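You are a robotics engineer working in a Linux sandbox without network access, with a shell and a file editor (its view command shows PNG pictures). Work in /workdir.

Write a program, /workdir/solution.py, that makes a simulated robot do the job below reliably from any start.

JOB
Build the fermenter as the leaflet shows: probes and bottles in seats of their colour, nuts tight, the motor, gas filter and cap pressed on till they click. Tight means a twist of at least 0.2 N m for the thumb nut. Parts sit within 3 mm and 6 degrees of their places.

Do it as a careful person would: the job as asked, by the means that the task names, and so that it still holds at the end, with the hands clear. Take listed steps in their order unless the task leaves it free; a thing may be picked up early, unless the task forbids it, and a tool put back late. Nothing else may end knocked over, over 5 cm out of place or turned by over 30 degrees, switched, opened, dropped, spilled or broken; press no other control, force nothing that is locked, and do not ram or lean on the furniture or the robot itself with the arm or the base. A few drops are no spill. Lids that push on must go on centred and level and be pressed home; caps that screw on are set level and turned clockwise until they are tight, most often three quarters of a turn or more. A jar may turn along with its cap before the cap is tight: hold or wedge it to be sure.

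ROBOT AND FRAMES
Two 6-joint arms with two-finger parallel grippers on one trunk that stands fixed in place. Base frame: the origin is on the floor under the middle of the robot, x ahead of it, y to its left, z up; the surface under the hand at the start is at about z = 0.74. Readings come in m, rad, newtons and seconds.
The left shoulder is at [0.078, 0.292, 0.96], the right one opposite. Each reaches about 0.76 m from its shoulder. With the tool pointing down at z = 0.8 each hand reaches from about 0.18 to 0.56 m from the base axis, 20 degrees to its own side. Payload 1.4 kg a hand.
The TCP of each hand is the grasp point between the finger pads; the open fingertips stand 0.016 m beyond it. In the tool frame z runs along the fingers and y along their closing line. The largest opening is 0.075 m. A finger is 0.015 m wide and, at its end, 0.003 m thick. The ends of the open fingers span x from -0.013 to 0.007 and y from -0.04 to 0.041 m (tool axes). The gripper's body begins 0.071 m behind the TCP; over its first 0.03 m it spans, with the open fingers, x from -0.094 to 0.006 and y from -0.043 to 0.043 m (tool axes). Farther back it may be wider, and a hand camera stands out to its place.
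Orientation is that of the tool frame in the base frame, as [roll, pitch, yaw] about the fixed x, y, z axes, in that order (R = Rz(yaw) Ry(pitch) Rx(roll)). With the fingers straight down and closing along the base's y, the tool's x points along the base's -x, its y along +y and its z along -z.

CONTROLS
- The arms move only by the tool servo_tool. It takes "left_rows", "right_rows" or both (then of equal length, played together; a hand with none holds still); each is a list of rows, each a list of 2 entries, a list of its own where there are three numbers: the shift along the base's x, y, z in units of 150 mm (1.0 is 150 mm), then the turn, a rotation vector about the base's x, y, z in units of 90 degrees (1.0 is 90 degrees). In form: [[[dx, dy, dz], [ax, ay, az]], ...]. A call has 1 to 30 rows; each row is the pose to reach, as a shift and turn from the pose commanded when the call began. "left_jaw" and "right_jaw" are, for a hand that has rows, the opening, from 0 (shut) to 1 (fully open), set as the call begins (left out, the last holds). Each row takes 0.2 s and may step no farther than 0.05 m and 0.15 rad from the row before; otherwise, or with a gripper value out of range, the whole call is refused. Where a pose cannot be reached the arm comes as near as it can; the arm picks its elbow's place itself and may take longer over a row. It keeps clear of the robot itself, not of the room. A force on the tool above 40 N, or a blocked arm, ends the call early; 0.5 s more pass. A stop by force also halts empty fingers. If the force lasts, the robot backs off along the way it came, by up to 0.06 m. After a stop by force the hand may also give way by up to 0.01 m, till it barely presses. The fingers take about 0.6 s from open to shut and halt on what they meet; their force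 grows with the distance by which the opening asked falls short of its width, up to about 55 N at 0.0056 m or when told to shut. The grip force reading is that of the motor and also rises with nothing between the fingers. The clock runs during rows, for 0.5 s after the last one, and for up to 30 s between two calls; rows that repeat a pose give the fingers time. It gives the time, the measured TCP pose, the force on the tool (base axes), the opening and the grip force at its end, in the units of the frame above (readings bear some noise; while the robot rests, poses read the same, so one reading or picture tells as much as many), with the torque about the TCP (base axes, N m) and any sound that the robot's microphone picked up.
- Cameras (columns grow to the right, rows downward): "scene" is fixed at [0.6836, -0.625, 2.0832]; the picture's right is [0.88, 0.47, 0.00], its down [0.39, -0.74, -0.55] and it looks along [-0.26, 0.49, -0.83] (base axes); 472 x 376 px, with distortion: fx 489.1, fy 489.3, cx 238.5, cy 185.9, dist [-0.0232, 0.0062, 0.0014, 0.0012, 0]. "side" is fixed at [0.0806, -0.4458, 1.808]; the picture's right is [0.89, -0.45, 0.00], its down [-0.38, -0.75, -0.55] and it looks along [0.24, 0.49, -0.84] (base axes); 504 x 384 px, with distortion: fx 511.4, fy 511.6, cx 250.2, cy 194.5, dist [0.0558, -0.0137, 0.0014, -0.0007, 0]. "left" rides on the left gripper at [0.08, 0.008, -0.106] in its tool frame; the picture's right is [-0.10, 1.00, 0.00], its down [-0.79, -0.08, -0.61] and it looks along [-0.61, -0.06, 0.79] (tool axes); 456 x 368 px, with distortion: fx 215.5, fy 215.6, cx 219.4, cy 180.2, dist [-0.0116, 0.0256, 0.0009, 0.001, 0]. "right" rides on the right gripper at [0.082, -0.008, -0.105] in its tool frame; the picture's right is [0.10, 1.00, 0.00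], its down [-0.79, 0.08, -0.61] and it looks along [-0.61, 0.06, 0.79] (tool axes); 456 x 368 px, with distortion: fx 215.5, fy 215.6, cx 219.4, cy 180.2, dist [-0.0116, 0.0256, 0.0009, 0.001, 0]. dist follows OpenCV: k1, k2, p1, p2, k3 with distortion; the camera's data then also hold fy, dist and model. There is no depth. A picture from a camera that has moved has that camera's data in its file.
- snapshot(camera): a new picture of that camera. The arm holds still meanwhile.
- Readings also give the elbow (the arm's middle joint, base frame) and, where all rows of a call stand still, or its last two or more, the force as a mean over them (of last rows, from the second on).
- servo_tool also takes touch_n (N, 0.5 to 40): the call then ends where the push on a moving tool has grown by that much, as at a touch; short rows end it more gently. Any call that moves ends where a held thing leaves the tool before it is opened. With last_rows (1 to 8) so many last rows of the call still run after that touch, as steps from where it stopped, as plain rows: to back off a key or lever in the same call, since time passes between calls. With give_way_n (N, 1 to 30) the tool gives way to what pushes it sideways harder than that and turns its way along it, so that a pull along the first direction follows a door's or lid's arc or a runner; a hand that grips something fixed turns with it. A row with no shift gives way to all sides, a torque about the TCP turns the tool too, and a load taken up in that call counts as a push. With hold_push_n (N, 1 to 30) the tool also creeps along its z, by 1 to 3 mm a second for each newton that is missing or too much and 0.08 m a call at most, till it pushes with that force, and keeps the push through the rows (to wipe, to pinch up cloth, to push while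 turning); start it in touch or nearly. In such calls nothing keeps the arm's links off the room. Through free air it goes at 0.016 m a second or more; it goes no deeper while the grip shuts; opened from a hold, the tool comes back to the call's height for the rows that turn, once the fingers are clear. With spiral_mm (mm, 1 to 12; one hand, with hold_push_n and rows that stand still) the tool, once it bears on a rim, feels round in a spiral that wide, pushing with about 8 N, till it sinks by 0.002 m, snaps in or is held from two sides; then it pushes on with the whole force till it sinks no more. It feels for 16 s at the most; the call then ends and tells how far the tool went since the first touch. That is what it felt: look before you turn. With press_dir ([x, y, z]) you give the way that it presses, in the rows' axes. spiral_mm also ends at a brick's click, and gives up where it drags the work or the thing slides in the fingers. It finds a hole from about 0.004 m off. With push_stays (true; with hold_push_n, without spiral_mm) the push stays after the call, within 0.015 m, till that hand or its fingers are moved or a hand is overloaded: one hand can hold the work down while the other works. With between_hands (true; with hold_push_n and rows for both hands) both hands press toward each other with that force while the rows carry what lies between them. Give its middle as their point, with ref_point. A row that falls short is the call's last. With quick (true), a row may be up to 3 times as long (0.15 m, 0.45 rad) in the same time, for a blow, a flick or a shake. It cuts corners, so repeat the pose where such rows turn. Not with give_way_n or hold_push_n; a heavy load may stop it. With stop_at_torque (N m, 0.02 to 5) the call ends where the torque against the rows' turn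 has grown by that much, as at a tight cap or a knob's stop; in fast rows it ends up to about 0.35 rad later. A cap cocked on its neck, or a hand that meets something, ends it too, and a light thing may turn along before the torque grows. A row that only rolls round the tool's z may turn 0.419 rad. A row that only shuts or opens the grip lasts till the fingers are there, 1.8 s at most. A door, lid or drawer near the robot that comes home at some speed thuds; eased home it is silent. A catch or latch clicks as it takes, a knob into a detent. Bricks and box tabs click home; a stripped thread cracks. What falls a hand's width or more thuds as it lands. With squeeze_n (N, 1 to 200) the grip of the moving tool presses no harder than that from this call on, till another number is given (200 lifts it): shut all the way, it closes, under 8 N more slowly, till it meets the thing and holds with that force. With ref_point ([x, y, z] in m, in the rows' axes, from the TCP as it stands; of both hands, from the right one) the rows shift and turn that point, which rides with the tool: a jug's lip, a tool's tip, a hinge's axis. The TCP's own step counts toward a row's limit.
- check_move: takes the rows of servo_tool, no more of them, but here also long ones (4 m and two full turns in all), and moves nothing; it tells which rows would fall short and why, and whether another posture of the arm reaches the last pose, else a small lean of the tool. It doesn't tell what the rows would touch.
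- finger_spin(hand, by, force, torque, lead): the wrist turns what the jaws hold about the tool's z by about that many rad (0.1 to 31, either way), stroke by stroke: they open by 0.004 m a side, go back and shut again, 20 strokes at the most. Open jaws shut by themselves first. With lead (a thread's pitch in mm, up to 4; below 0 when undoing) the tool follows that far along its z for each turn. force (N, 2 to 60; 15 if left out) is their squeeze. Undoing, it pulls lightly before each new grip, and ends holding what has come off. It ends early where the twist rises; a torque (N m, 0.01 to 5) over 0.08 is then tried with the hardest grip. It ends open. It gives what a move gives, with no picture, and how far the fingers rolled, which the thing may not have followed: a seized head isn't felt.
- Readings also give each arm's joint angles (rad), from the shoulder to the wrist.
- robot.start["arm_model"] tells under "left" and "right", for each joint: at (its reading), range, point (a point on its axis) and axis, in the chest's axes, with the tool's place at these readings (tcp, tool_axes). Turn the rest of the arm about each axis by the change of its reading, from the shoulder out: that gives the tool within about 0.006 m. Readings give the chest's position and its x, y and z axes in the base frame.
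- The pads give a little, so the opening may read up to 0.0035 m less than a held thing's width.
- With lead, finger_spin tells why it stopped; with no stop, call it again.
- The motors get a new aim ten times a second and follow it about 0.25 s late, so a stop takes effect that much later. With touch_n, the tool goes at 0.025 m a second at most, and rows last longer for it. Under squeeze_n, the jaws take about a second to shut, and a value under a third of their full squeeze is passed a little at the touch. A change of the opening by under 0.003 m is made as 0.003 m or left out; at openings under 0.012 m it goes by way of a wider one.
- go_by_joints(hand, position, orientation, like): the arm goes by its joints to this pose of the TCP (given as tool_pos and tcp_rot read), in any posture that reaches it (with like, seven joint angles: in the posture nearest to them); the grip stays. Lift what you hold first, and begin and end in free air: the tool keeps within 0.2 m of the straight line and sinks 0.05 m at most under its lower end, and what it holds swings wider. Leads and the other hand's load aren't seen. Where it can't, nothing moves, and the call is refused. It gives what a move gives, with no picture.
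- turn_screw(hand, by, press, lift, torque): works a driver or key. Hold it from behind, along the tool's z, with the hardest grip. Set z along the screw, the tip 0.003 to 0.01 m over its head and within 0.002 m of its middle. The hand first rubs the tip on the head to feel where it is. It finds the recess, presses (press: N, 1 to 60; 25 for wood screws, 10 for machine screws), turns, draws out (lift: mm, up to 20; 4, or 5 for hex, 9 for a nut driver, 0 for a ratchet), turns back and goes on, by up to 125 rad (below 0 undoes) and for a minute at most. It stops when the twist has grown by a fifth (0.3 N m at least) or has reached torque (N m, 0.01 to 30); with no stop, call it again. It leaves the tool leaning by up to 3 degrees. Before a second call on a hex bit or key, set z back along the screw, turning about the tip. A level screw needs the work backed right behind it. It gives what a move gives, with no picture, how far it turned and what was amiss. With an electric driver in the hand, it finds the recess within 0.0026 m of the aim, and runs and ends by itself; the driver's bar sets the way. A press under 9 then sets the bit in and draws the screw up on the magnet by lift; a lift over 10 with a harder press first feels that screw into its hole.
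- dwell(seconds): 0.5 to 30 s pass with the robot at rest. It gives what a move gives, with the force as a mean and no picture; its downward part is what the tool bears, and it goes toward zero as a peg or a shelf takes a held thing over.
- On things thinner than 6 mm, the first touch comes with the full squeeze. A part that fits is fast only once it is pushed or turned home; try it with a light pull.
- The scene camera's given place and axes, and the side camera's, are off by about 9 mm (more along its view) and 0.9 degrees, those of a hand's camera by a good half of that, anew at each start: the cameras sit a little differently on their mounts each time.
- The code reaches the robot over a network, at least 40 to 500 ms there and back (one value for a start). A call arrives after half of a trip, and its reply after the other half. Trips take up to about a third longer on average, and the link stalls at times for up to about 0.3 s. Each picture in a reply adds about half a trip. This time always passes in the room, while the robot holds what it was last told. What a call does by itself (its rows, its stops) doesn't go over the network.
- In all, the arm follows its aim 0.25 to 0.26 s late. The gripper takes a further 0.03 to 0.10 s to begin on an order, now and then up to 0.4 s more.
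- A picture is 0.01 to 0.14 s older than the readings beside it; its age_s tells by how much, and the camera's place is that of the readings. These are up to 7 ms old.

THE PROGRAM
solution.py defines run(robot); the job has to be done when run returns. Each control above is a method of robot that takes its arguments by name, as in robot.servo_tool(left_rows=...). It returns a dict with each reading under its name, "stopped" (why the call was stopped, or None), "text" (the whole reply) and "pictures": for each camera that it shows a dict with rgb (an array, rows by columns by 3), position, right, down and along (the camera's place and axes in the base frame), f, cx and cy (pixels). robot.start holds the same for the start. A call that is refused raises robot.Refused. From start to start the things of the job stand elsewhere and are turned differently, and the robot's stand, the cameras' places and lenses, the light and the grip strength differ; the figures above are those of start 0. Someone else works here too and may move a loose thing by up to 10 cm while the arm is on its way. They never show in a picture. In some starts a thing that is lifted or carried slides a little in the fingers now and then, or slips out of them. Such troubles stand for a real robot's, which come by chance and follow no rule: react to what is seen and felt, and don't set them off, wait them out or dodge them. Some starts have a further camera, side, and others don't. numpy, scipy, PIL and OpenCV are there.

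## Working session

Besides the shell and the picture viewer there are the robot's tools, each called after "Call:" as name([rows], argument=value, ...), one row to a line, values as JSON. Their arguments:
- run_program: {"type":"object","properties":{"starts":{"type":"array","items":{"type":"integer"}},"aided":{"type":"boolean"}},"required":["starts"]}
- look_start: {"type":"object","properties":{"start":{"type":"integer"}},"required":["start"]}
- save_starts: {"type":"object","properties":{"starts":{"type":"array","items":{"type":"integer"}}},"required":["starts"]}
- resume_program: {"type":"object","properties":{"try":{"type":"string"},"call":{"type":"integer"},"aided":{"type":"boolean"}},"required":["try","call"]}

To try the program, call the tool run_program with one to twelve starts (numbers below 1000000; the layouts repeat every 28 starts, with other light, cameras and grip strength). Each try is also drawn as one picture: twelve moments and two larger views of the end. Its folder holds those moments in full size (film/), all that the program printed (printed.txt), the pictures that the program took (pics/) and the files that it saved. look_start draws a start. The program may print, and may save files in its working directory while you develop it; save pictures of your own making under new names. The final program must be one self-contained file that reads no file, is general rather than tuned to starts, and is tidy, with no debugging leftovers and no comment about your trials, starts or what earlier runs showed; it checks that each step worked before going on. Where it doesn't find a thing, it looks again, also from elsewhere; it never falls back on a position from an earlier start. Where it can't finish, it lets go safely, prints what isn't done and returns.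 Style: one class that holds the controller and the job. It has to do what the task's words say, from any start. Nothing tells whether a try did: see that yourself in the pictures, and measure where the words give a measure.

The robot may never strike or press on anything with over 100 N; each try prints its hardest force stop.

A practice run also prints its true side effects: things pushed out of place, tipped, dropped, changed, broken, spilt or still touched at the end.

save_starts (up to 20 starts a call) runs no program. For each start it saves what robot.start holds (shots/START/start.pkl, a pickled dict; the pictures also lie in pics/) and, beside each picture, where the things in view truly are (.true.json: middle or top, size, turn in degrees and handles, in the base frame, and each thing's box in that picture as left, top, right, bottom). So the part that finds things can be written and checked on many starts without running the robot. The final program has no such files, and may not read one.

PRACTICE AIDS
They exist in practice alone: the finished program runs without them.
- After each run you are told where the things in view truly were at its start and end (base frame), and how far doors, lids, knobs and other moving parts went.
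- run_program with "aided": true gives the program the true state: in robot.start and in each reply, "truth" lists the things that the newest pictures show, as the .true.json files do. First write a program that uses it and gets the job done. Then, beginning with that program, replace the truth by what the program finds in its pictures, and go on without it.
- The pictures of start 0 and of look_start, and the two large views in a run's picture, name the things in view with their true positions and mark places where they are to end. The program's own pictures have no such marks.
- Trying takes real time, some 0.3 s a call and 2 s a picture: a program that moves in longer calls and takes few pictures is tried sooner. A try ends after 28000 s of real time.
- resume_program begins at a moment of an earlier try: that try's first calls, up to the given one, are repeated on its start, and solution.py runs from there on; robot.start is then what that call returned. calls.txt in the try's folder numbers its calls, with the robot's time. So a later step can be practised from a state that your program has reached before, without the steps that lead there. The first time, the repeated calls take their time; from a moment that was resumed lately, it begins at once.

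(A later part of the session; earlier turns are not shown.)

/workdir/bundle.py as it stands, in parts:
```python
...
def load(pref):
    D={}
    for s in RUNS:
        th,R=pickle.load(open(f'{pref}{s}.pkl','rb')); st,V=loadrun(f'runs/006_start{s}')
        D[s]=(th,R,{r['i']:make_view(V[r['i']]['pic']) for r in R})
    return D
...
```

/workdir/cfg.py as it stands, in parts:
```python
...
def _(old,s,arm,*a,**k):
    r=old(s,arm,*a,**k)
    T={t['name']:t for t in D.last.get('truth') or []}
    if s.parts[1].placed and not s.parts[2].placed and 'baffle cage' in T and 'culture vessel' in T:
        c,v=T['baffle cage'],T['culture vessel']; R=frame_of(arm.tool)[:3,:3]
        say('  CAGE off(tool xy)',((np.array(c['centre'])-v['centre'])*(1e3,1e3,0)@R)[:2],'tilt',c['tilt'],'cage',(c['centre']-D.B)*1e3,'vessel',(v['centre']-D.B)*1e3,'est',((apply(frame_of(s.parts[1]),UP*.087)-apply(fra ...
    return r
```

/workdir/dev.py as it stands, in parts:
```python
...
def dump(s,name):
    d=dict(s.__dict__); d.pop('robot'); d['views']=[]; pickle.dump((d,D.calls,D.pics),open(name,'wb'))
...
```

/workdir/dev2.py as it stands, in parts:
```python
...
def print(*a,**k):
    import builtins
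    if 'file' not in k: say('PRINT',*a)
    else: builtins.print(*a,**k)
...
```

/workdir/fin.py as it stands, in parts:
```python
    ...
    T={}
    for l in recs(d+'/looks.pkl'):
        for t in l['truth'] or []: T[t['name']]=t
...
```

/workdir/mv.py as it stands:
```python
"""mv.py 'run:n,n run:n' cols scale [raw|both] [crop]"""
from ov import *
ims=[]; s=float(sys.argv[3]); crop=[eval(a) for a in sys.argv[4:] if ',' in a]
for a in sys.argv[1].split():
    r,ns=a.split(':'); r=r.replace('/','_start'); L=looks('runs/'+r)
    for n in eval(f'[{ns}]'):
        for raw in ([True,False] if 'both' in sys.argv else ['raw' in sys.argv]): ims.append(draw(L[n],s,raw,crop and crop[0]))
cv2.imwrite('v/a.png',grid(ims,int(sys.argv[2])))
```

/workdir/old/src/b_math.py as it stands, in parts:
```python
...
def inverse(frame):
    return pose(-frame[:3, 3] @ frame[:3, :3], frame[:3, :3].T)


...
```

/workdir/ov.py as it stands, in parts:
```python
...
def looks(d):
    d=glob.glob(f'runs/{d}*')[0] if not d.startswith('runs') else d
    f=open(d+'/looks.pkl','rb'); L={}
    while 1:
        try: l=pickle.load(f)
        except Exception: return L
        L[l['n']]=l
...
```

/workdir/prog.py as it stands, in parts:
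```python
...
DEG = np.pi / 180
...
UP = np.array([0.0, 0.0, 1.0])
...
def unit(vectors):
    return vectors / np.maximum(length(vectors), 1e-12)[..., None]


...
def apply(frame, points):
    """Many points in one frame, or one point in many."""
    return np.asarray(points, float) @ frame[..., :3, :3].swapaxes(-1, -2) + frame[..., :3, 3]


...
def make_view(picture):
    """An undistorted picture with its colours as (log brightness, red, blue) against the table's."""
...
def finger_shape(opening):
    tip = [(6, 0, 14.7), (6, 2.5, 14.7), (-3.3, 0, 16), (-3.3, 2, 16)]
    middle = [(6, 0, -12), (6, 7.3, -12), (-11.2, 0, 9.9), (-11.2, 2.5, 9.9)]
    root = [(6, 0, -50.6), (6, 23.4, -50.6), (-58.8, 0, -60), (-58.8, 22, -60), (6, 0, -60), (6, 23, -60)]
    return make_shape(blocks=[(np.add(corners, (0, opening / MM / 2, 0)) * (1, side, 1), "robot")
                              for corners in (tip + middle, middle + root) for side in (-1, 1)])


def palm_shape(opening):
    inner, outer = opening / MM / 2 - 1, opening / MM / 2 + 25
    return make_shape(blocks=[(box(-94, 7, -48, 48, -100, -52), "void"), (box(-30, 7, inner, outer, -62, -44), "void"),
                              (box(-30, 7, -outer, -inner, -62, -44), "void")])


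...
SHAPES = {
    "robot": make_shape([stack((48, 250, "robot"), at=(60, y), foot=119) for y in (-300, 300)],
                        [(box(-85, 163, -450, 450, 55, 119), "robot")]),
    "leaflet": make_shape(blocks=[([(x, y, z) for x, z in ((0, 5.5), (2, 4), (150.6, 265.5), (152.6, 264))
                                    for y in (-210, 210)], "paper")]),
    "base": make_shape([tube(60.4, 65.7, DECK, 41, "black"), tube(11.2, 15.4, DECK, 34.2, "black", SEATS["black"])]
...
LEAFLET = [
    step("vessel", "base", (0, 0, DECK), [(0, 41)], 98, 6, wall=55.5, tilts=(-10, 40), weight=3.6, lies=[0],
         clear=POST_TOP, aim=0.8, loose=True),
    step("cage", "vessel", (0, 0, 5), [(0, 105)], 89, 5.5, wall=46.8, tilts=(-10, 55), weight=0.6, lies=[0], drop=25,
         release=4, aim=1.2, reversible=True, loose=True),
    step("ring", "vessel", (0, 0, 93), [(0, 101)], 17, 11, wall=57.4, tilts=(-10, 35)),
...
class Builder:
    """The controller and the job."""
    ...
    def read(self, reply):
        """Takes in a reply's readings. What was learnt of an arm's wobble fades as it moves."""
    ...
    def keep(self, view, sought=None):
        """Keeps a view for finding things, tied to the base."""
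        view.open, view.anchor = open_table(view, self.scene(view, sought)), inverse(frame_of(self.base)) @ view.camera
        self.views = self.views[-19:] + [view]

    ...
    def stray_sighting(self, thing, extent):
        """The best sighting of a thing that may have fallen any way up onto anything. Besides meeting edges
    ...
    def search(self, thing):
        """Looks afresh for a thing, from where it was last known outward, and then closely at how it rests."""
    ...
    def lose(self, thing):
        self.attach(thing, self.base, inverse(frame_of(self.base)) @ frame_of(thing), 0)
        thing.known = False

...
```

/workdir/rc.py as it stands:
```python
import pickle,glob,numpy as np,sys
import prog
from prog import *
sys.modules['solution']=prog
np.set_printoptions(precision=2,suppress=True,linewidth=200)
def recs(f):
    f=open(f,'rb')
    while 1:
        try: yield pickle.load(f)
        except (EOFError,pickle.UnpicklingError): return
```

View /workdir/v/a.png

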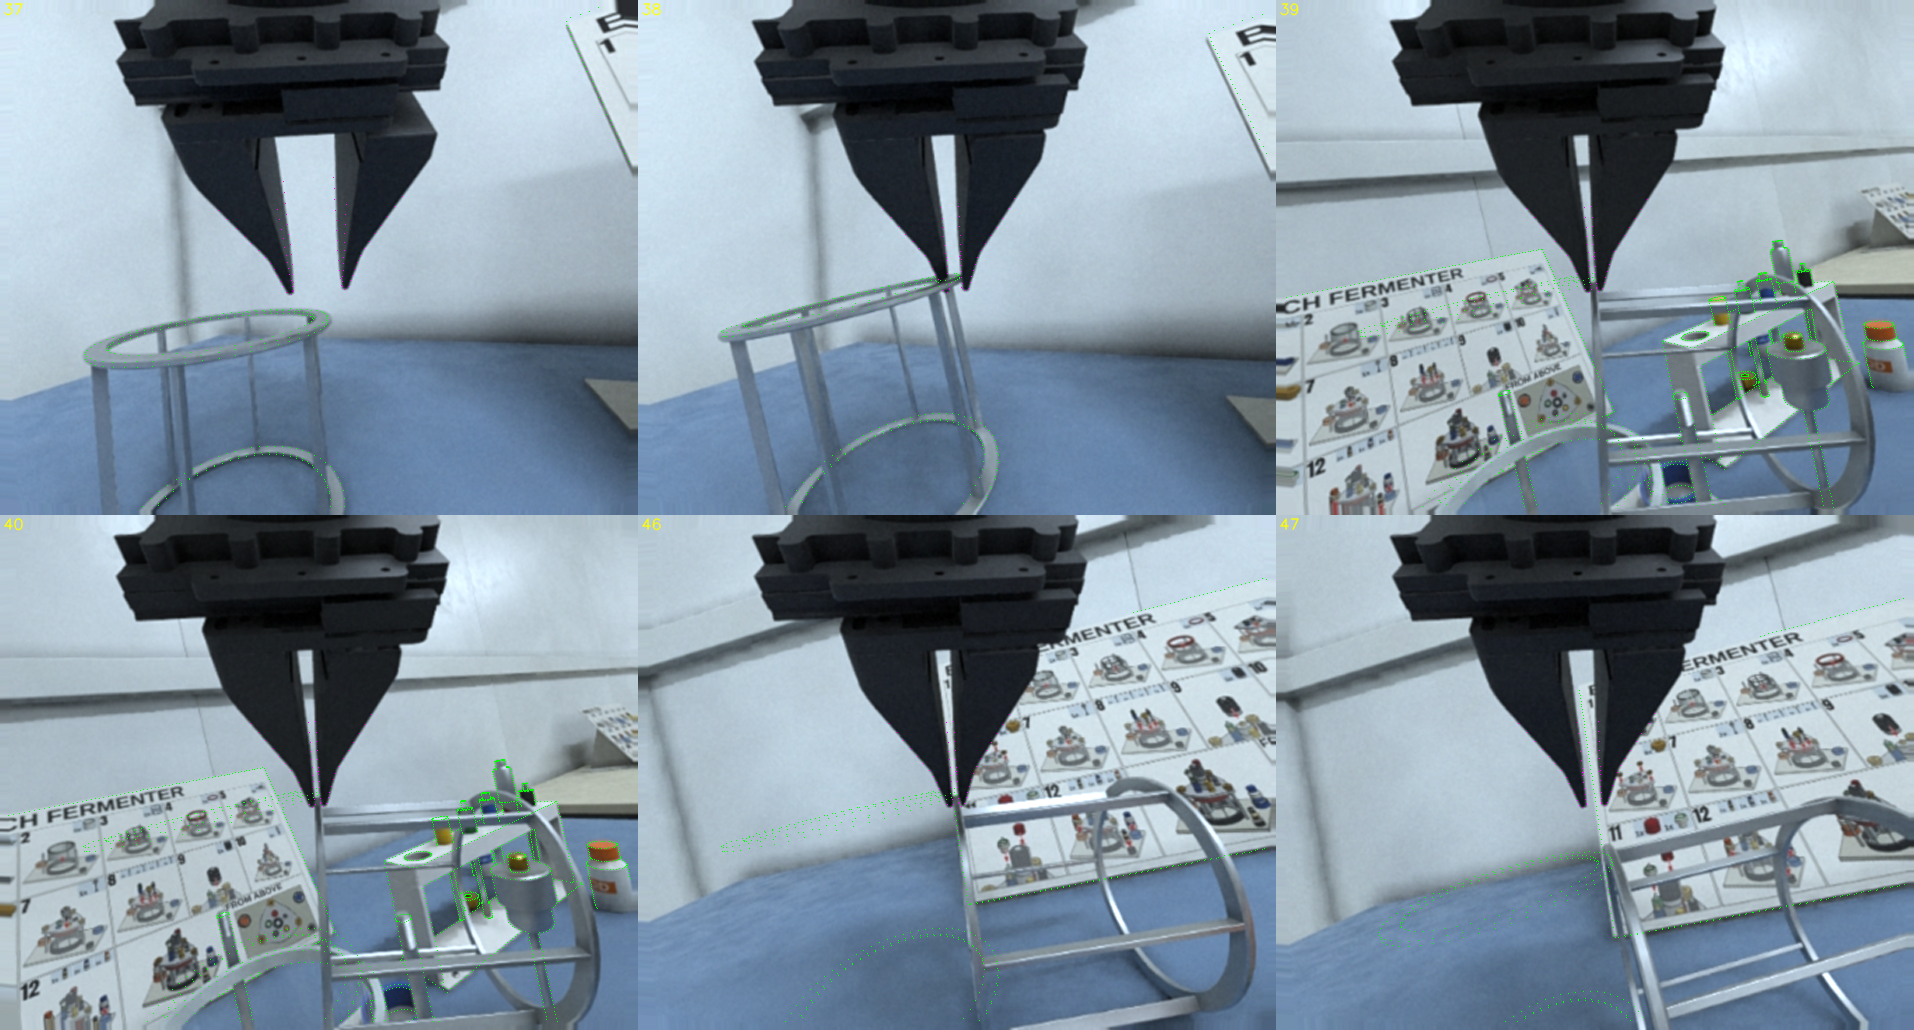

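```bash
cd /workdir && cat > cg2.py <<'E'
import glob,re,sys,numpy as np
rows=[]
for d in sorted(sum((glob.glob(f"runs/{r}_*") for r in sys.argv[1:]),[])):
    try: t=open(d+'/log.txt').read()
    except: continue
    for s in re.split(r'\] plan ',t)[1:]:
        if not s.startswith('cage') or 'held' in s.split('\n')[0]: continue
        s=s.split('LET GO')[0].split('RECOVERED')[0]
        m=re.search(r'tilt (\d+)',s); j=re.search(r'jaws \(0,\) op (\S+).* (\S+)\n',s)
        if not j: continue
        ops=re.findall(r'op (\S+)',s[j.end():])
        H=[np.array(x.split(),float) for x in re.findall(r'hold moved \[.*?\]\[(.*?)\]',s)]
        T=re.findall(r'hold moved \[(.*?)\]',s)
        P=re.search(r'PRINT cage: (.{0,50})',s)
        rows.append((int(m[1]),d[5:].replace('_start','/'),j[1],j[2],'ops',*ops[:2],ops[-3] if len(ops)>3 else '','rx',*[f'{h[0]:.0f}' for h in H[:4]],'ry',f'{sum(h[1] for h in H):.0f}','INJ' if 'INJECT' in s else '',P[1] if P else ''))
print(len(rows))
for r in sorted(rows): print(*r)
E
python cg2.py 02[0-9] 030
```

```text
60
0 024/72 4.5 36.5 ops 4.5 4.5 4.5 rx 9 2 -0 3 ry -3  
0 030/156 4.7 35.5 ops 4.7 4.7 4.7 rx 7 2 0 2 ry -4  
5 022/9 6.2 49.7 ops 6.2 6.2 6.2 rx -7 1 1 -12 ry 8  
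5 024/57 4.6 36.2 ops 4.6 4.6 4.6 rx 24 1 1 1 ry -2  
5 026/89 6.2 45.4 ops 6.2 6.2 6.2 rx -12 1 1 -1 ry -7  
5 028/113 7.2 46.7 ops 7.2 7.2 7.2 rx 11 -1 -1 1 ry -1  
5 030/141 6.6 44.5 ops 6.6 6.1 6.1 rx -13 -57 -2 -2 ry 33  
5 030/145 6.3 48.7 ops 6.3 6.3 6.3 rx -15 1 1 -1 ry -3  
10 022/15 5.1 47.1 ops 5.1 5.0 5.0 rx -10 -1 -1 -16 ry 16  
10 022/18 6.0 48.9 ops 6.0 6.0 6.0 rx -20 -18 1 -2 ry 4  
10 022/27 5.6 34.2 ops 5.6 5.4 5.4 rx -117 -19 -4 -28 ry -1  
10 022/8 5.4 50.2 ops 5.0 4.3 4.7 rx -117 -0 -0 -0 ry 6  
10 024/60 5.0 48.7 ops 5.0 5.0 5.0 rx -25 2 1 -0 ry 0  
10 024/62 6.7 46.3 ops 6.7 6.7 6.7 rx -5 1 1 -1 ry -1  
10 024/71 6.9 45.9 ops 6.9 6.9 6.9 rx 7 1 -0 -1 ry 1  
10 024/75 7.0 42.8 ops 7.0 7.0 7.0 rx -21 2 0 -1 ry 1  
10 026/104 5.5 34.9 ops 5.5 5.5 5.5 rx -17 -0 0 -28 ry 18  
10 026/107 4.6 35.6 ops 4.6 4.6 4.6 rx -21 1 -1 -23 ry 17  
10 026/109 4.5 50.8 ops 4.5 4.5 4.5 rx -18 -4 -2 1 ry 0  
10 026/92 6.3 46.1 ops 6.3 6.3 6.3 rx -15 1 2 -1 ry 1  
10 028/118 6.4 47.8 ops 6.4 6.4 6.4 rx -6 2 1 -0 ry -3  
10 028/127 7.0 43.1 ops 7.0 7.0 7.0 rx -10 2 1 -1 ry -1  
10 028/135 4.6 36.0 ops 4.6 4.6 4.6 rx -10 3 2 -0 ry -1  
10 028/135 5.8 36.2 ops 5.5 4.9 4.9 rx -99 ry 10  it does not show in the fingers as it should
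10 030/155 6.5 47.7 ops 6.5 6.5 6.5 rx -8 0 1 -0 ry -2  
10 030/159 6.8 44.8 ops 6.8 6.8 6.8 rx -6 3 0 -1 ry -0  
15 024/67 4.5 33.2 ops 4.5 6.1  rx -25 ry -4  stopped in row 6 (left hand): the held thing left 
15 024/67 5.8 34.4 ops 5.8 5.8 5.8 rx -16 1 -0 0 ry -4  
15 026/98 4.5 33.5 ops 4.5 4.5 4.5 rx 8 -3 -0 1 ry -4  
15 028/123 4.6 34.4 ops 4.6 4.6 4.6 rx -21 1 -0 -0 ry -2  
15 030/151 4.7 34.2 ops 4.7 4.7 4.7 rx -31 3 1 -1 ry -4  
20 022/21 4.5 52.6 ops 4.5 6.0  rx -12 ry 1  stopped in row 6 (left hand): the held thing left 
20 024/68 5.9 32.1 ops 5.6 5.6 5.6 rx -80 0 -1 0 ry -3  
20 026/94 4.3 51.8 ops 4.3 4.3 4.3 rx -11 4 1 0 ry -4  
20 028/124 5.9 32.7 ops 5.9 5.5 5.5 rx -74 -88 -4 -45 ry -12  
20 028/137 4.1 51.1 ops 6.0  rx ry 0  stopped in row 5 (left hand): the held thing left 
20 028/137 7.0 43.9 ops 7.0 6.4 6.2 rx -6 -4 0 2 ry -11  
25 022/2 6.4 47.0 ops 6.4 6.4 6.4 rx -3 -1 -0 4 ry 5  
25 024/78 6.0 50.5 ops 6.0 6.0 6.0 rx -30 2 2 1 ry 0  
25 028/134 6.0 32.4 ops 6.0 6.0 6.0 rx -48 2 1 -0 ry -2  
25 030/142 6.9 43.8 ops 6.9 6.9 6.9 rx -1 2 1 1 ry 8  
30 026/84 4.8 33.0 ops 4.8 4.8 4.8 rx -40 2 1 0 ry -3  
30 026/97 5.9 35.2 ops 5.6 5.9  rx 68 ry -1 INJ injected slip
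30 028/112 6.7 46.5 ops 6.7 6.7 6.7 rx -2 -2 -1 0 ry -8  
30 028/125 5.7 34.0 ops 5.5 5.5 5.5 rx 236 30 1 2 ry -97  
30 030/140 4.7 33.1 ops 4.7 4.7 4.7 rx -25 4 1 0 ry -6  
35 022/21 3.7 53.2 ops 3.7 3.7 3.7 rx -48 1 0 -0 ry -0  
35 024/59 6.7 46.8 ops 6.7 6.7 6.7 rx -34 0 0 0 ry -5  
35 024/82 5.3 51.5 ops 5.3 5.3 5.2 rx 20 -3 0 -0 ry -6  
35 026/108 4.6 35.8 ops 4.6 4.6 4.6 rx -10 1 1 0 ry -7  
35 026/110 4.1 51.9 ops 4.1 4.1 4.1 rx 26 -1 0 0 ry -9  
35 028/136 4.6 35.7 ops 4.6 4.6 4.6 rx -14 -0 -0 -0 ry 1  
35 030/143 6.8 47.3 ops 6.8 6.8 6.8 rx 9 1 0 -0 ry 3  
35 030/164 4.6 36.1 ops 4.6 4.6 4.6 rx -16 2 2 0 ry -6  
40 026/101 6.1 31.8 ops 6.1 6.1 6.1 rx 10 1 0 0 ry -7  
45 022/17 6.6 46.6 ops 6.6 6.6 6.6 rx -5 2 2 0 ry -1  
45 028/129 6.6 46.9 ops 6.6 6.2 6.2 rx 5 2 2 -0 ry -9  
55 022/7 6.1 32.7 ops 5.3 2.3 2.3 rx 0 0 0 0 ry 0  it would not go in
55 024/63 6.9 43.2 ops 6.9 6.9 6.9 rx 19 2 -1 -0 ry 5  
55 030/147 6.6 45.7 ops 6.0 2.4 2.4 rx 141 -0 -0 0 ry -59  it would not go in
```

```bash
cd /workdir && cat > cg3.py <<'E'
from rc import *
import re
rows=[]
for d in sorted(sum((glob.glob(f"runs/{r}_*") for r in sys.argv[1:]),[])):
    prev=None; cur=None
    try: t=open(d+'/log.txt').read()
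    except: continue
    for l in recs(d+'/looks.pkl'):
        if l['held']==5 and prev and prev['held']!=5:
            T=[x for x in l['truth'] or [] if x['name']=='baffle cage']
            j=re.findall(rf' p{prev["n"]} .*jaws \(0,\) op (\S+).* (\S+)\n',t)
            if not T or not j: prev=l; continue
            C=l['things'][5][1]; H=inverse(l['tool'])@C; top=apply(H,UP*.0868)
            r=-np.sign(top[1])*unit(np.array([0,1,0])-H[:3,2]*H[1,2]); p=(top+r*.0465)*1e3
            w=l['tool'][:3,:3]@r; az=(np.arctan2(w[1],w[0])/DEG-T[0]['yaw'])%360
            rows.append((az,d[5:].replace('_start','/'),l['n'],float(j[-1][0]),float(j[-1][1]),np.arccos(-l['tool'][2,2])/DEG,p[0],p[2],H[1,2]*np.sign(top[1])*1e3))
        prev=l
        if l['held']==7: break
pickle.dump(rows,open('v/cg3.pkl','wb'))
import cv2
im=np.full((900,1600,3),255,np.uint8)
for k,(name,f,lo,hi) in enumerate([('az%60',lambda r:(r[0]+30)%60-30,-30,30),('az%72',lambda r:(r[0]+36)%72-36,-36,36),('az%30',lambda r:r[0]%30,0,30),('az%22.5',lambda r:r[0]%22.5,0,22.5),('az%20',lambda r:r[0]%20,0,20),('az%15',lambda r:r[0]%15,0,15),('z',lambda r:r[7],0,14),('x',lambda r:r[6],-8,6)]):
    x0,y0=k%4*400,k//4*450; cv2.rectangle(im,(x0+10,y0+10),(x0+390,y0+440),(0,0,0)); cv2.putText(im,f'{name} {lo}..{hi}',(x0+20,y0+30),0,.6,(0,0,0))
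    for r in rows: cv2.circle(im,(int(x0+10+380*(f(r)-lo)/(hi-lo)),int(y0+440-(r[3]-3)*90)),int(3+abs(r[8])/15),(0,0,255) if r[4]<40 else (255,0,0),-1 if abs(r[8])>60 else 1)
cv2.imwrite('v/a.png',im); print(len(rows))
E
python cg3.py 01[5-9] 02[0-9] 030
```

```text
78
```

View /workdir/v/a.png

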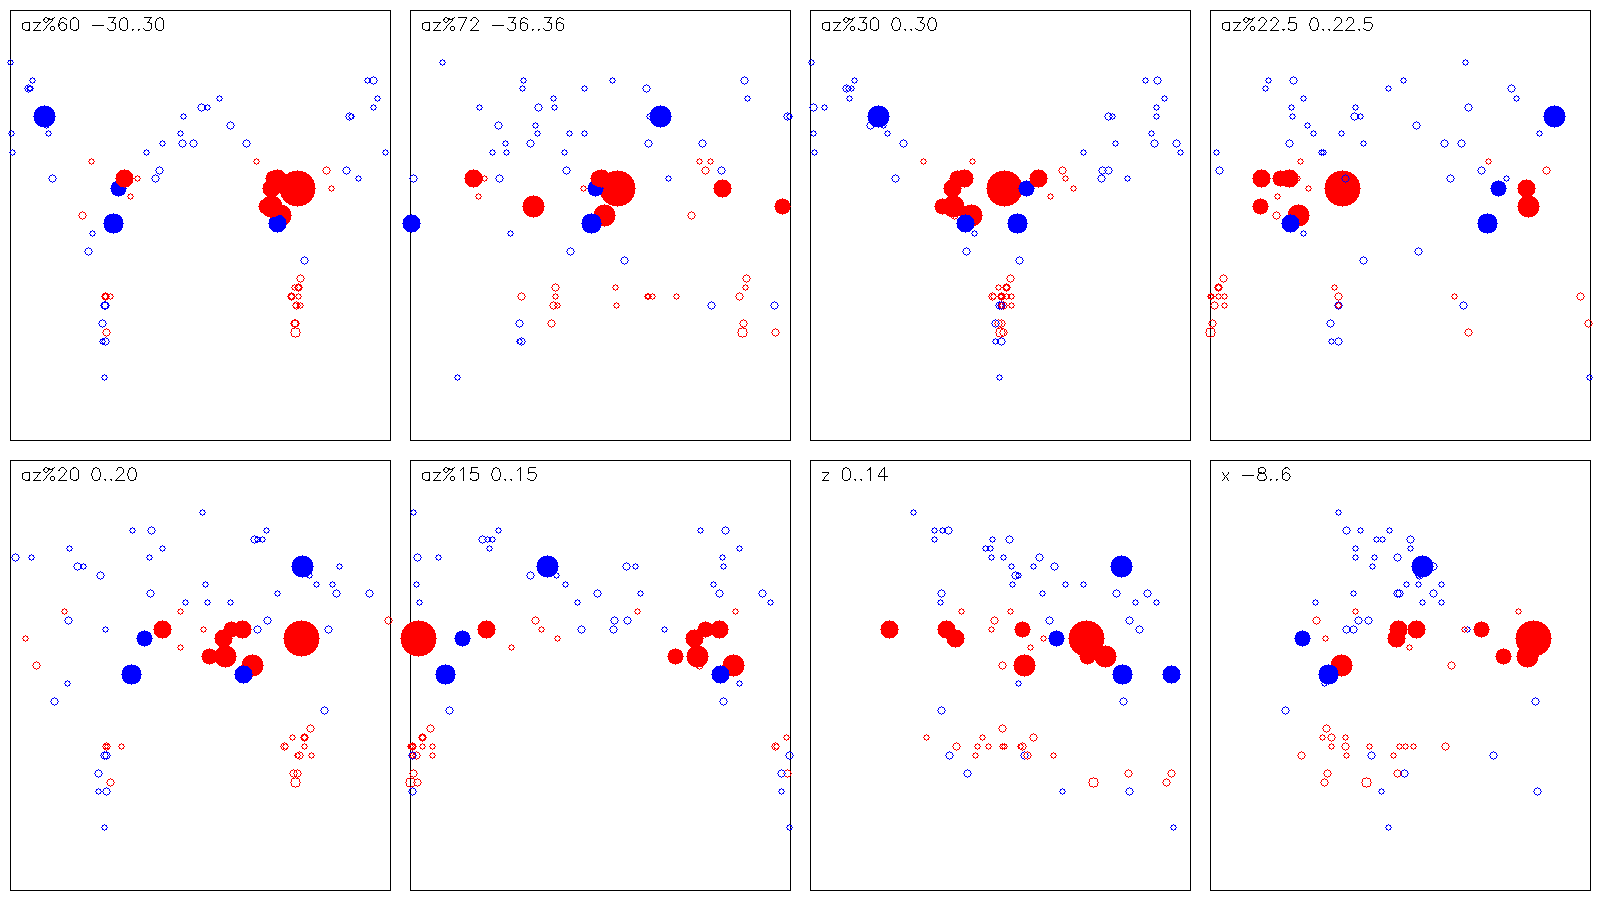

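```bash
cd /workdir && python mv.py "030/147:48,49,50,51,59,60,61,62" 4 1.05; sed -n 215,490p src/d_vision.py
```

```text
    grey = (red + green + blue) / 3 + 0.04
    view.colour = cv2.merge([np.log(grey), (red - green) / grey, (blue - (red + green) / 2) / grey])
    return view


def remoteness(view, shape, frame):
    """How far off a shape is, with allowance for its size; infinite outside the picture."""
    x, y, z = middle = apply(inverse(view.camera) @ frame, shape.centre)
    return length(middle) - 2 * shape.reach if max(abs(x), 1.2 * abs(y)) < z + 1.5 * shape.reach else np.inf


def likeness(colour, mean, spread):
    return 1 / (1 + np.square(np.square((colour - mean) / spread).sum(-1) / 9))


def visible_edges(view, shape, frame, others):
    """The edge samples of a shape that show in a view, with the colours expected on their two
    sides and the rates at which a small move of the shape shifts them across the picture."""
    scene = [(shape, frame)] + others
    relative = inverse(view.camera) @ frame
    points, steps = shape_edges(shape, inverse(relative)[:3, 3])
    seen = apply(relative, points)
    pixels = project(view, seen)
    keep = np.flatnonzero(in_picture(view, pixels, 5) & (seen[:, 2] > 0.03))
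    keep = keep[cast(scene, view.camera, pixel_rays(view, pixels[keep]))[0] > seen[keep, 2] - 0.7 * MM]
    along = (project(view, apply(relative, points[keep] + 0.01 * steps[keep])) - pixels[keep]) * 100
    across = unit(along[:, ::-1] * (1, -1))
    beside = pixel_rays(view, np.vstack([pixels[keep] - 0.8 * across, pixels[keep] + 0.8 * across]))
    depth, paint, normal, owner = (np.stack(np.split(both, 2)) for both in cast(scene, view.camera, beside))
    good = (paint[0] != paint[1]) | (abs(normal[0, :, 2] - normal[1, :, 2]) > 0.6)
    good &= (depth.min(0) > seen[keep, 2] - 12 * MM) & (np.choose(depth.argmin(0), owner) == 0)
    good &= (paint != PAINT["void"]).all(0)
    keep, across, paint = keep[good], across[good], paint[:, good]
    colours = PAINT_SIDE[paint] + (PAINT_TOP[paint] - PAINT_SIDE[paint]) * normal[:, good, 2:]
    spreads = PAINT_SPREAD[paint]
    contrast = length((colours[1] - colours[0]) / np.hypot(*spreads))
    scaled = across * view.focal / seen[keep, 2:]
    gradient = np.c_[scaled, -(scaled * seen[keep, :2]).sum(1) / seen[keep, 2]] @ relative[:3, :3]
    return Record(pixels=pixels[keep], across=across, colours=colours, spreads=spreads,
                  weight=np.minimum(length(along[good]) / 4, 1) * np.clip(contrast / 2.5, 0.3, 1),
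                  rates=np.c_[gradient, np.cross(points[keep], gradient)])


def find_edges(view, edges, reach):
    """For each edge sample, the offsets and merits of the three likeliest edges within reach."""
    offsets = np.arange(-reach - 2, reach + 2.1, 0.5)
    spots = edges.pixels[:, None] + offsets[:, None] * edges.across[:, None]
    aside = edges.across[:, None, ::-1] * (0.7, -0.7)
    rgb = sample(view.rgb, spots + aside) + sample(view.rgb, spots - aside)
    colour = sample(view.colour, spots)
    brightest = colour[:, 2 * reach - 2:2 * reach + 11, 0].max(1)
    shade = min(np.median(brightest - edges.colours[..., 0].max(0)), 0)
    rise = rgb[:, 2:] - rgb[:, :-2]
    slope = np.sqrt(np.square(rise @ (0.3, 0.59, 0.11)) + 0.15 * np.square(rise).sum(-1))
    slope = slope[:, :-2] + 2 * slope[:, 1:-1] + slope[:, 2:]
    before, here, after = slope[:, 1:-3], slope[:, 2:-2], slope[:, 3:-1]
    peak = (here > before) & (here >= after)
    place = offsets[4:-4] + 0.25 * peak * (after - before) / np.maximum(2 * here - before - after, 1e-9)
    means, spreads = edges.colours[:, :, None] + (0.7 * shade, 0, 0), edges.spreads[:, :, None]
    step = means[1] - means[0]
    axis = step / np.square(spreads).sum(0)
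    contrast = ((colour[:, 7:-1] - colour[:, 1:-7]) * axis).sum(-1) / ((step * axis).sum(-1) + 1e-6)
    match = 0.15 + likeness(colour[:, :-8], means[0], spreads[0])
    match *= 0.15 + likeness(colour[:, 8:], means[1], spreads[1])
    sharp = here / (rgb[:, 4:-4].mean(-1) + 0.3)
    merit = peak * np.clip(contrast * 2, 0, 1) * np.minimum(match, 1) * np.clip((sharp - 0.04) / 0.12, 0, 1)
    best = np.argsort(-merit * np.exp(-0.5 * (offsets[4:-4] / reach) ** 2), 1)[:, :3]
    return np.take_along_axis(place, best, 1), np.take_along_axis(merit, best, 1)


def likeliest_move(edges, offsets, merits, spread):
    """The move of a shape, out of a shrinking cloud of random ones, that meets the most edges."""
    random = np.random.default_rng(0)
    some = random.permutation(len(offsets))[:200]
    rates, offsets, merits = edges.rates[some], offsets[some].T, (merits * edges.weight[:, None])[some].T
    values, vectors = np.linalg.eigh(spread)
    root = vectors * np.sqrt(values.clip(0))
    best, cloud = np.zeros((1, 6)), np.eye(6)
    for count in (600, 250, 250, 150, 150, 150):
        draws = np.vstack([np.zeros(6), best[0], random.multivariate_normal(best.mean(0), cloud, count)])
        shifts = draws @ (rates @ root).T
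        tolerance = 0.8 + 0.4 * shifts.std(0).mean()
        scores = (merits / (1 + ((offsets - shifts[:, None]) / tolerance) ** 2)).max(1).sum(1)
        best = draws[np.argsort(0.004 * np.square(draws).sum(1) - scores / edges.weight[some].sum())[:15]]
        cloud = 1.3 * np.cov(best.T) + 0.05 * cloud
    return root @ best[0]


def fit_shape(view, shape, frame, spread, others):
    """Fits a shape, whose pose is unsure by a covariance, to a view. Gives what the view says about
    the move (information, pull), how much edge should show (evidence) and the share that does."""
    move, unsure = np.zeros(6), spread
    for _ in range(4):
        edges = visible_edges(view, shape, frame @ pose(move[:3], move[3:]), others)
        if edges.weight.sum() < 3:
            return Record(move=move, evidence=0.0, support=0.0)
        rates, rows = edges.rates, np.arange(len(edges.rates))
        blur = np.sqrt(np.percentile((rates @ unsure * rates).sum(1), 90))
        offsets, merits = find_edges(view, edges, int(np.clip(2.5 * blur + 2, 3, 32)))
        step = likeliest_move(edges, offsets, merits, unsure) if blur > 1.5 else np.zeros(6)
        for tolerance in np.array([1.8, 1.2, 0.9, 0.9]) * max(1, blur / 5):
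            chances = merits * np.exp(-0.5 * ((offsets - (rates @ step)[:, None]) / tolerance) ** 2)
            trust = chances.max(1) * edges.weight
            weighted = rates.T * trust / (0.6 * tolerance) ** 2
            information, pull = weighted @ rates, weighted @ (offsets[rows, chances.argmax(1)] + rates @ move)
            step = np.linalg.solve(np.eye(6) + spread @ information, spread @ pull) - move
        move, unsure = move + step, unsure * 0.12
        if blur < 5 and abs(rates @ step).max() < 2:
            break
    return Record(move=move, information=information, pull=pull, evidence=edges.weight.sum(),
                  support=trust.sum() / edges.weight.sum(), shift=np.sqrt(np.mean((rates @ move) ** 2)))


def likely_places(views, shape, attitude, headings, taken, count):
    """The poses on the table, off the taken map cells, at which a shape's paints best match some views."""
    middle = np.array(MAP_SIZE) // 2
    cells, heights, paints = top_view(shape, pose((*(middle * CELL + MAP_CORNER), TABLE_Z)) @ attitude)
    covered = np.zeros(MAP_SIZE, np.uint8)
    covered[tuple(cells.T)] = 1
    around = np.argwhere(cv2.dilate(covered, np.ones((13, 13))) > cv2.dilate(covered, np.ones((7, 7))))
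    keys = paints * 1000 + (heights / max(6 * MM, np.ptp(heights) / 5)).astype(int)
    groups = sorted((keys == key for key in np.unique(keys)), key=np.sum)[-6:]
    layers = [(cells[group], np.median(heights[group]), paints[group][0], group.sum() ** 0.3)
              for group in groups if group.sum() > 12]
    layers.append((around, TABLE_Z, PAINT["table"], 0.4 * sum(layer[3] for layer in layers)))
    (x0, y0), (x1, y1) = WORK_AREA
    grid = np.moveaxis(np.mgrid[x0:x1:PLAN_CELL, y0:y1:PLAN_CELL], 0, -1)
    free, (rows, columns) = ~heights_at(taken, grid), grid.shape[:2]
    width = int(3 * length(cells - middle).max() * CELL / PLAN_CELL) + 3
    scores = np.zeros((len(headings), rows, columns), np.float32)
    for spots, height, paint, weight in layers:
        spots = (np.random.default_rng(0).permutation(spots)[:36] - middle) * CELL / PLAN_CELL
        plan = paint_plan(views, paint, height, free.shape)
        if paint != PAINT["table"]:
            plan -= 0.7 * cv2.blur(plan, (width, width)).clip(-0.25)
        plan = np.pad(np.float32(np.where(free, plan, -0.6) * weight / len(spots)), width)
        for score, heading in zip(scores, headings):
            for x, y in np.rint(spots @ hinge(UP, heading)[:2, :2].T).astype(int) + width:
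                score += plan[x:x + rows, y:y + columns]
    best = scores.max(0)
    for _ in range(count):
        x, y = np.unravel_index(best.argmax(), best.shape)
        yield pose((*grid[x, y], TABLE_Z), UP * headings[scores[:, x, y].argmax()]) @ attitude
        cv2.circle(best, (int(y), int(x)), 5 + width // 16, -99.0, -1)


def paint_plan(views, paint, height, size):
    """A map of the work area that tells how well the views agree that there is a paint at a height."""
    colour = 0.7 * PAINT_TOP[paint] + 0.3 * PAINT_SIDE[paint]
    scaling = np.c_[np.eye(3), -colour] / (PAINT_SPREAD[paint] * (4.5, 2.7, 2.7))[:, None]
    plane = np.array([[0, PLAN_CELL, WORK_AREA[0][0]], [PLAN_CELL, 0, WORK_AREA[0][1]], [0, 0, height], [0, 0, 1]])
    total = np.zeros((*size, 2), np.float32)
    for view in views:
        unlike = cv2.transform(np.square(cv2.transform(view.colour, scaling)), np.ones((1, 3)))
        votes = 1 / (1 + unlike * unlike) - 0.4
        warp = view.matrix @ (inverse(view.camera) @ plane)[:3]
        total += cv2.warpPerspective(cv2.merge([votes * view.open, view.open]), warp, size[::-1],
                                     flags=cv2.INTER_LINEAR | cv2.WARP_INVERSE_MAP)
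    return total[..., 0] / (total[..., 1] + 0.3)


def open_table(view, scene):
    """A weight for each pixel: how closely it shows a part of the table with nothing known on it."""
    grid = np.mgrid[1.5:view.size[0]:4, 1.5:view.size[1]:4]
    rays = pixel_rays(view, grid.reshape(2, -1).T)
    depth, _, _, owner = cast(scene, view.camera, rays)
    weight = ((owner < 0) * np.clip((0.75 - depth) / 0.4, 0, 1)).reshape(grid.shape[1:]).T
    return cv2.resize(cv2.erode(weight.astype(np.float32), np.ones((2, 2))), tuple(view.size))


def paint_samples(shape, count):
    """Points spread evenly over the turned surfaces of a shape, with their paints."""
    _, _, r0, z0, r1, z1, paints = shape.bands.T
    areas = np.cumsum((r0 + r1) * np.hypot(r1 - r0, z1 - z0) * (paints != PAINT["void"]))
    steps = np.arange(count) + 0.5
    x, y, r0, z0, r1, z1, paints = shape.bands[np.searchsorted(areas, steps / count * areas[-1])].T
    share = steps * np.sqrt(2) % 1
    dx, dy = polar(r0 + share * (r1 - r0), 137.5 * steps)
    return np.c_[x + dx, y + dy, z0 + share * (z1 - z0)], paints.astype(int)


def resemblance(colours, paints):
    """How much colours look like paints, whichever way these face."""
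    return likeness(colours, ((PAINT_TOP + PAINT_SIDE) / 2)[paints], (PAINT_SPREAD * (1.5, 0.9, 0.9))[paints])


def expect(view, scene):
    """Notes for each pixel of a view how far off the known scene is, and how well that explains its colour."""
    grid = np.mgrid[0.5:view.size[0]:2, 0.5:view.size[1]:2]
    depth, paints = (cv2.resize(np.float32(layer).reshape(grid.shape[1:]).T, tuple(view.size), interpolation=0)
                     for layer in cast(scene, view.camera, pixel_rays(view, grid.reshape(2, -1).T))[:2])
    shifted = (np.roll(paints.astype(int), shift, (0, 1)) for shift in itertools.product((-1, 1), (-1, 1)))
    view.depth, view.explained = depth, np.max([resemblance(view.colour, layer) for layer in shifted], 0)


def pixels_showing(view, seen):
    """The picture indices of points in a camera's frame, and whether the known scene leaves them in sight."""
    pixels = project(view, seen)
    x, y = np.moveaxis(np.clip(pixels + 0.5, 0, view.size - 1).astype(int), -1, 0)
    return y, x, in_picture(view, pixels) & (seen[..., 2] < view.depth[y, x] + 2 * MM)


def cover(view, shape, frame):
    """How much more of a view is explained with a shape at a pose than without it, and how much it covers."""
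    patch = np.mgrid[-1.3:1.3:70j, -1.3:1.3:70j, 0:1].reshape(3, -1).T
    patch = apply(inverse(view.camera) @ frame, shape.centre) + shape.reach * patch
    rays = patch / patch[:, 2:].clip(0.01)
    depth, paints, _, owner = cast([(shape, frame)], view.camera, rays)
    y, x, shown = pixels_showing(view, rays * depth[:, None])
    gains = (resemblance(view.colour[y, x], paints) - view.explained[y, x])[shown & (owner == 0)]
    return gains.sum(), len(gains)


def stray_poses(views, shape, attitudes, relief, middle, extent, random):
    """Poses around a point, on top of anything and at any lean, that put a shape's paints where some views show
    them unexpectedly. A crowd of random poses is jiggled, and thinned out with some left in every region."""
    points, paints = paint_samples(shape, 32)
    paints, kinds = np.unique(paints, return_inverse=True)
    votes = [np.array([resemblance(view.colour, paint) - view.explained + 0.4 for paint in paints]) for view in views]
    feet = np.vstack([points, random.permutation(shape.skin[ConvexHull(shape.skin).vertices])[:32]])

    def jiggled(frames, scale):
        sizes = scale * random.uniform(0, 1, (2, len(frames), 1)) * random.normal(size=(2, len(frames), 3))
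        pivots, moves = random.choice(points, len(frames)), np.tile(np.eye(4), (len(frames), 1, 1))
        turns = Rotation.from_rotvec(sizes[0] / shape.reach)
        moves[:, :3, :3], moves[:, :3, 3] = turns.as_matrix(), pivots - turns.apply(pivots) + sizes[1] / 2
        frames = frames @ moves
        spots, ceilings = scatter(frames, feet), random.uniform(TABLE_Z, TABLE_Z + 0.2, (len(frames), 1))
        ground = heights_at(relief, spots)
        frames[:, 2, 3] += (np.where(ground < ceilings, ground, TABLE_Z) - spots[..., 2]).max(1)
        total, count = 0, len(points) / 2
        for view, vote in zip(views, votes):
            seen = scatter(inverse(view.camera) @ frames, points)
            y, x, shown = pixels_showing(view, seen)
            weights = shown * np.clip((0.6 - seen[..., 2]) / 0.3, 0, 1)
            total, count = total + (vote[kinds, y, x] * weights).sum(1), count + weights.sum(1)
        return frames, total / count

    frames = hinge(UP, random.uniform(0, 2 * np.pi, 20000)) @ random.choice(attitudes, 20000)
    frames[:, :2, 3] += random.normal(middle[:2], extent, (len(frames), 2))
    frames, scores = jiggled(frames, 0.7 * shape.reach)
    for count, rounds, scale in ((2500, 8, 24), (600, 30, 14), (150, 70, 8), (24, 60, 4)):
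        regions = apply(frames, shape.centre)[:, :2] // 0.06 @ (1, 100)
        order = np.lexsort((-scores, regions))
        ranks = np.arange(len(order)) - np.searchsorted(regions[order], regions[order])
        best = order[np.argsort(2 * ranks / count - scores[order])[:count]]
        frames, scores = frames[best], scores[best]
        for _ in range(rounds):
            others, rivals = jiggled(frames, scale * MM)
            frames, scores = np.where((rivals > scores)[:, None, None], others, frames), np.maximum(rivals, scores)
    return frames[scores > 0.3]


def reliefs_of(tops):
    """Height maps of top views, widened by each of the margins."""
    relief = np.full(MAP_SIZE, TABLE_Z, np.float32)
    for cells, heights, _ in tops:
        np.maximum.at(relief, tuple(cells.T), heights.astype(np.float32))
    layers = [relief]
    for radius in np.rint(np.diff(MARGINS) / CELL).astype(int):
        brush = np.hypot(*np.mgrid[-radius:radius + 1, -radius:radius + 1]) < radius + 0.3
        layers.append(cv2.dilate(layers[-1], brush.astype(np.uint8)))
    return cv2.merge(layers)


def visibility(cameras, spots, relief):
    """How well each spot shows, past the hand and over a relief, from each pose of a hand camera."""
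    sights = cameras[:, None, :3, 3] - spots
    x, y, z = np.moveaxis(-sights @ cameras[:, :3, :3], -1, 0)
    shown = (abs(x) < 0.92 * z) & (y < -0.2 * z) & (y > -0.76 * z)
    which, spot = np.nonzero(shown)
    slopes = sights[which, spot] / sights[which, spot, 2:]
    for height in (0.02, 0.04, 0.06, 0.08, 0.095, 0.105, 0.13, 0.17):
        points = spots[spot] + height * slopes
        shown[which, spot] &= heights_at(relief, points) < points[:, 2]
    return shown * np.clip((0.62 - length(sights)) / 0.22, 0, 1)
```

View /workdir/v/a.png

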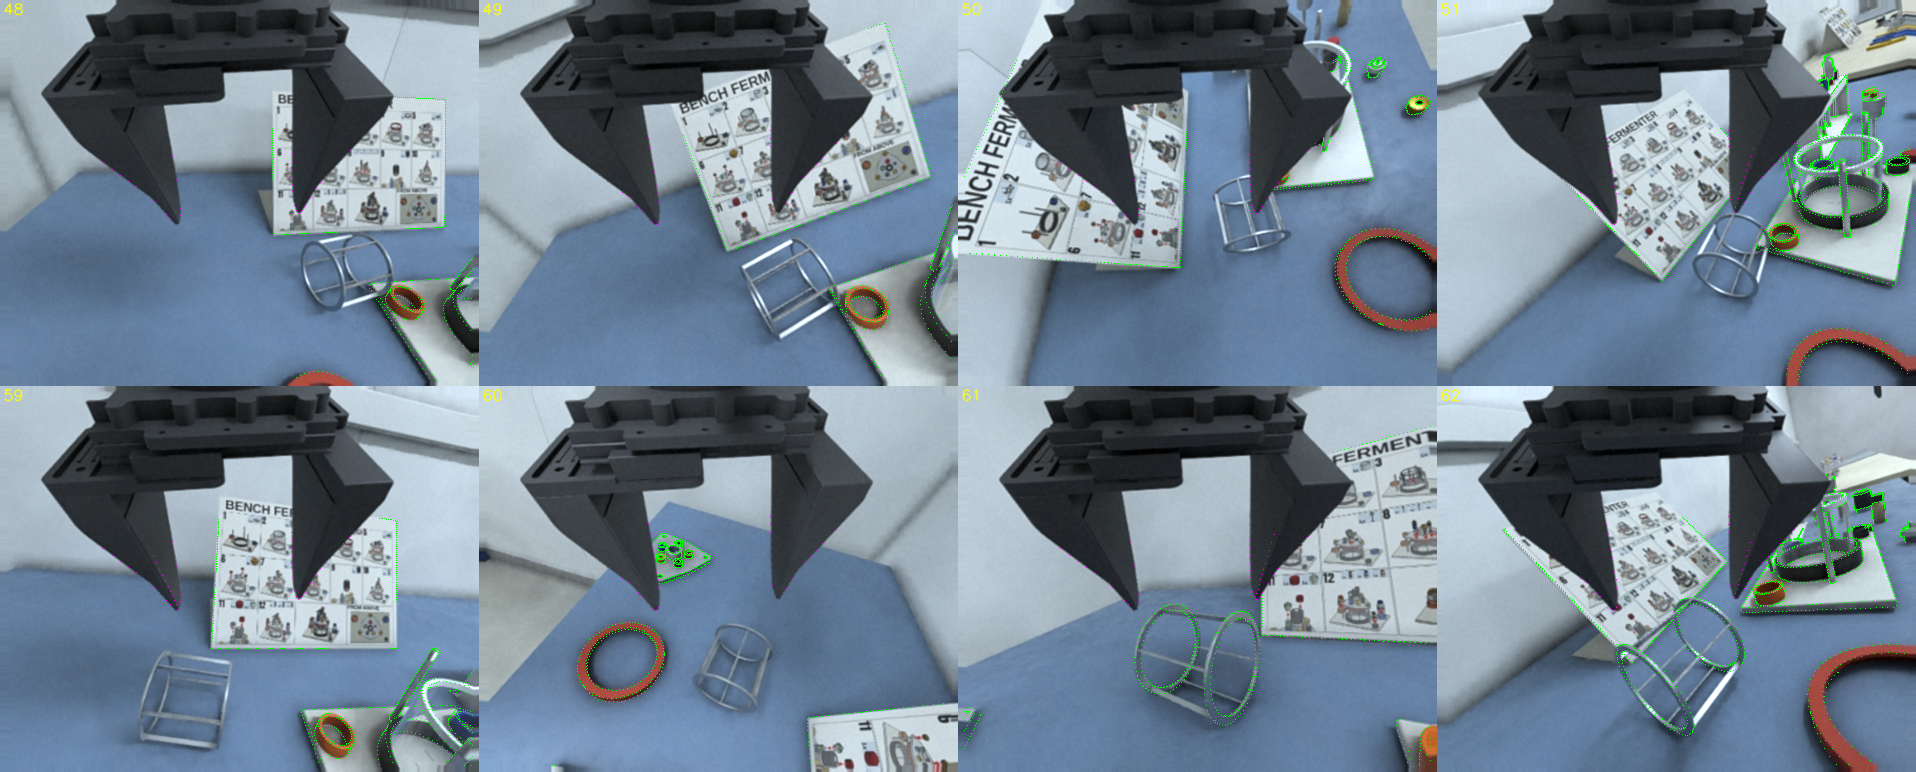

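```bash
cd /workdir && cat > t11.py <<'E'
"""offline lost search: t11.py run/start statefile partindex 'looks;looks' extent"""
from rc import *
import time
class Refused(Exception): pass
np.set_printoptions(precision=2,suppress=True)
d='runs/'+sys.argv[1].replace('/','_start'); L={l['n']:l for l in recs(d+'/looks.pkl')}
s=Builder.__new__(Builder); s.__dict__.update(pickle.load(open(f'{d}/state{sys.argv[2]}.pkl','rb'))[0])
for t,p in zip(s.parts,LEAFLET): t.part=p
for t in s.things: t.shape=SHAPES[t.name]
thing=s.parts[int(sys.argv[2])]
for ns in sys.argv[3].split(';'):
    ns=eval(f'[{ns}]'); out=[]
    for seed in range(3):
        for t,(_,f,k) in zip(s.things,L[ns[-1]]['things']): t.parent,t.local,t.known=None,f,k
        s.lose(thing); s.views=[]; thing.decoys=[]
        for n in ns:
            l=L[n]; p=dict(l['pic']); p['rgb']=cv2.imdecode(p['rgb'],1); v=make_view(p); v.camera=l['camera']; v.tool=inverse(l['camera'])@l['tool']; v.hand=finger_shape(l['opening']),palm_shape(l['opening']); s.keep(v)
        t0=time.process_time(); b=s.stray_sighting(thing,float(sys.argv[4]))
        out.append(f'{b.score:.2f}@{np.round(apply(b.frame,thing.shape.centre)*1e3)}t{np.arccos(b.frame[2,2])/DEG:.0f} {time.process_time()-t0:.0f}s')
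    print(ns,*out,'| true',[t['centre'] for t in L[ns[-1]]['truth'] if thing.name in t['name']])
E
python t11.py 030/147 1 "48,49;48,49,50,51;59,60;64,65;71,72" 0.12 & python t11.py 030/147 1 "60,61,62;67,68,69" 0.015; wait
```

```text
[60, 61, 62] 0.32@[526. 508. 792.]t89 25s 0.30@[526. 508. 792.]t89 21s 0.33@[526. 508. 792.]t89 25s | true [[0.526, 0.495, 0.79]]
[67, 68, 69] 0.42@[526. 508. 792.]t90 26s 0.42@[526. 508. 792.]t90 24s 0.41@[526. 508. 792.]t90 25s | true [[0.526, 0.495, 0.79]]
[48, 49] 0.17@[532. 406. 794.]t89 18s 0.20@[531. 406. 794.]t89 15s 0.19@[532. 406. 793.]t89 16s | true [[0.531, 0.393, 0.79]]
[48, 49, 50, 51] 0.09@[531. 406. 794.]t89 23s 0.20@[735. 443. 804.]t90 23s 0.20@[751. 445. 804.]t92 21s | true [[0.531, 0.393, 0.79]]
[59, 60] 0.66@[527. 507. 794.]t91 14s 0.64@[527. 507. 794.]t91 16s 0.44@[526. 507. 790.]t91 13s | true [[0.526, 0.495, 0.79]]
[64, 65] 0.51@[527. 508. 791.]t89 17s 0.52@[527. 508. 791.]t89 18s 0.58@[526. 507. 794.]t91 18s | true [[0.526, 0.495, 0.79]]
[71, 72] 0.58@[525. 507. 794.]t91 19s 0.58@[525. 507. 794.]t91 12s 0.56@[525. 507. 794.]t91 12s | true [[0.526, 0.495, 0.79]]
```

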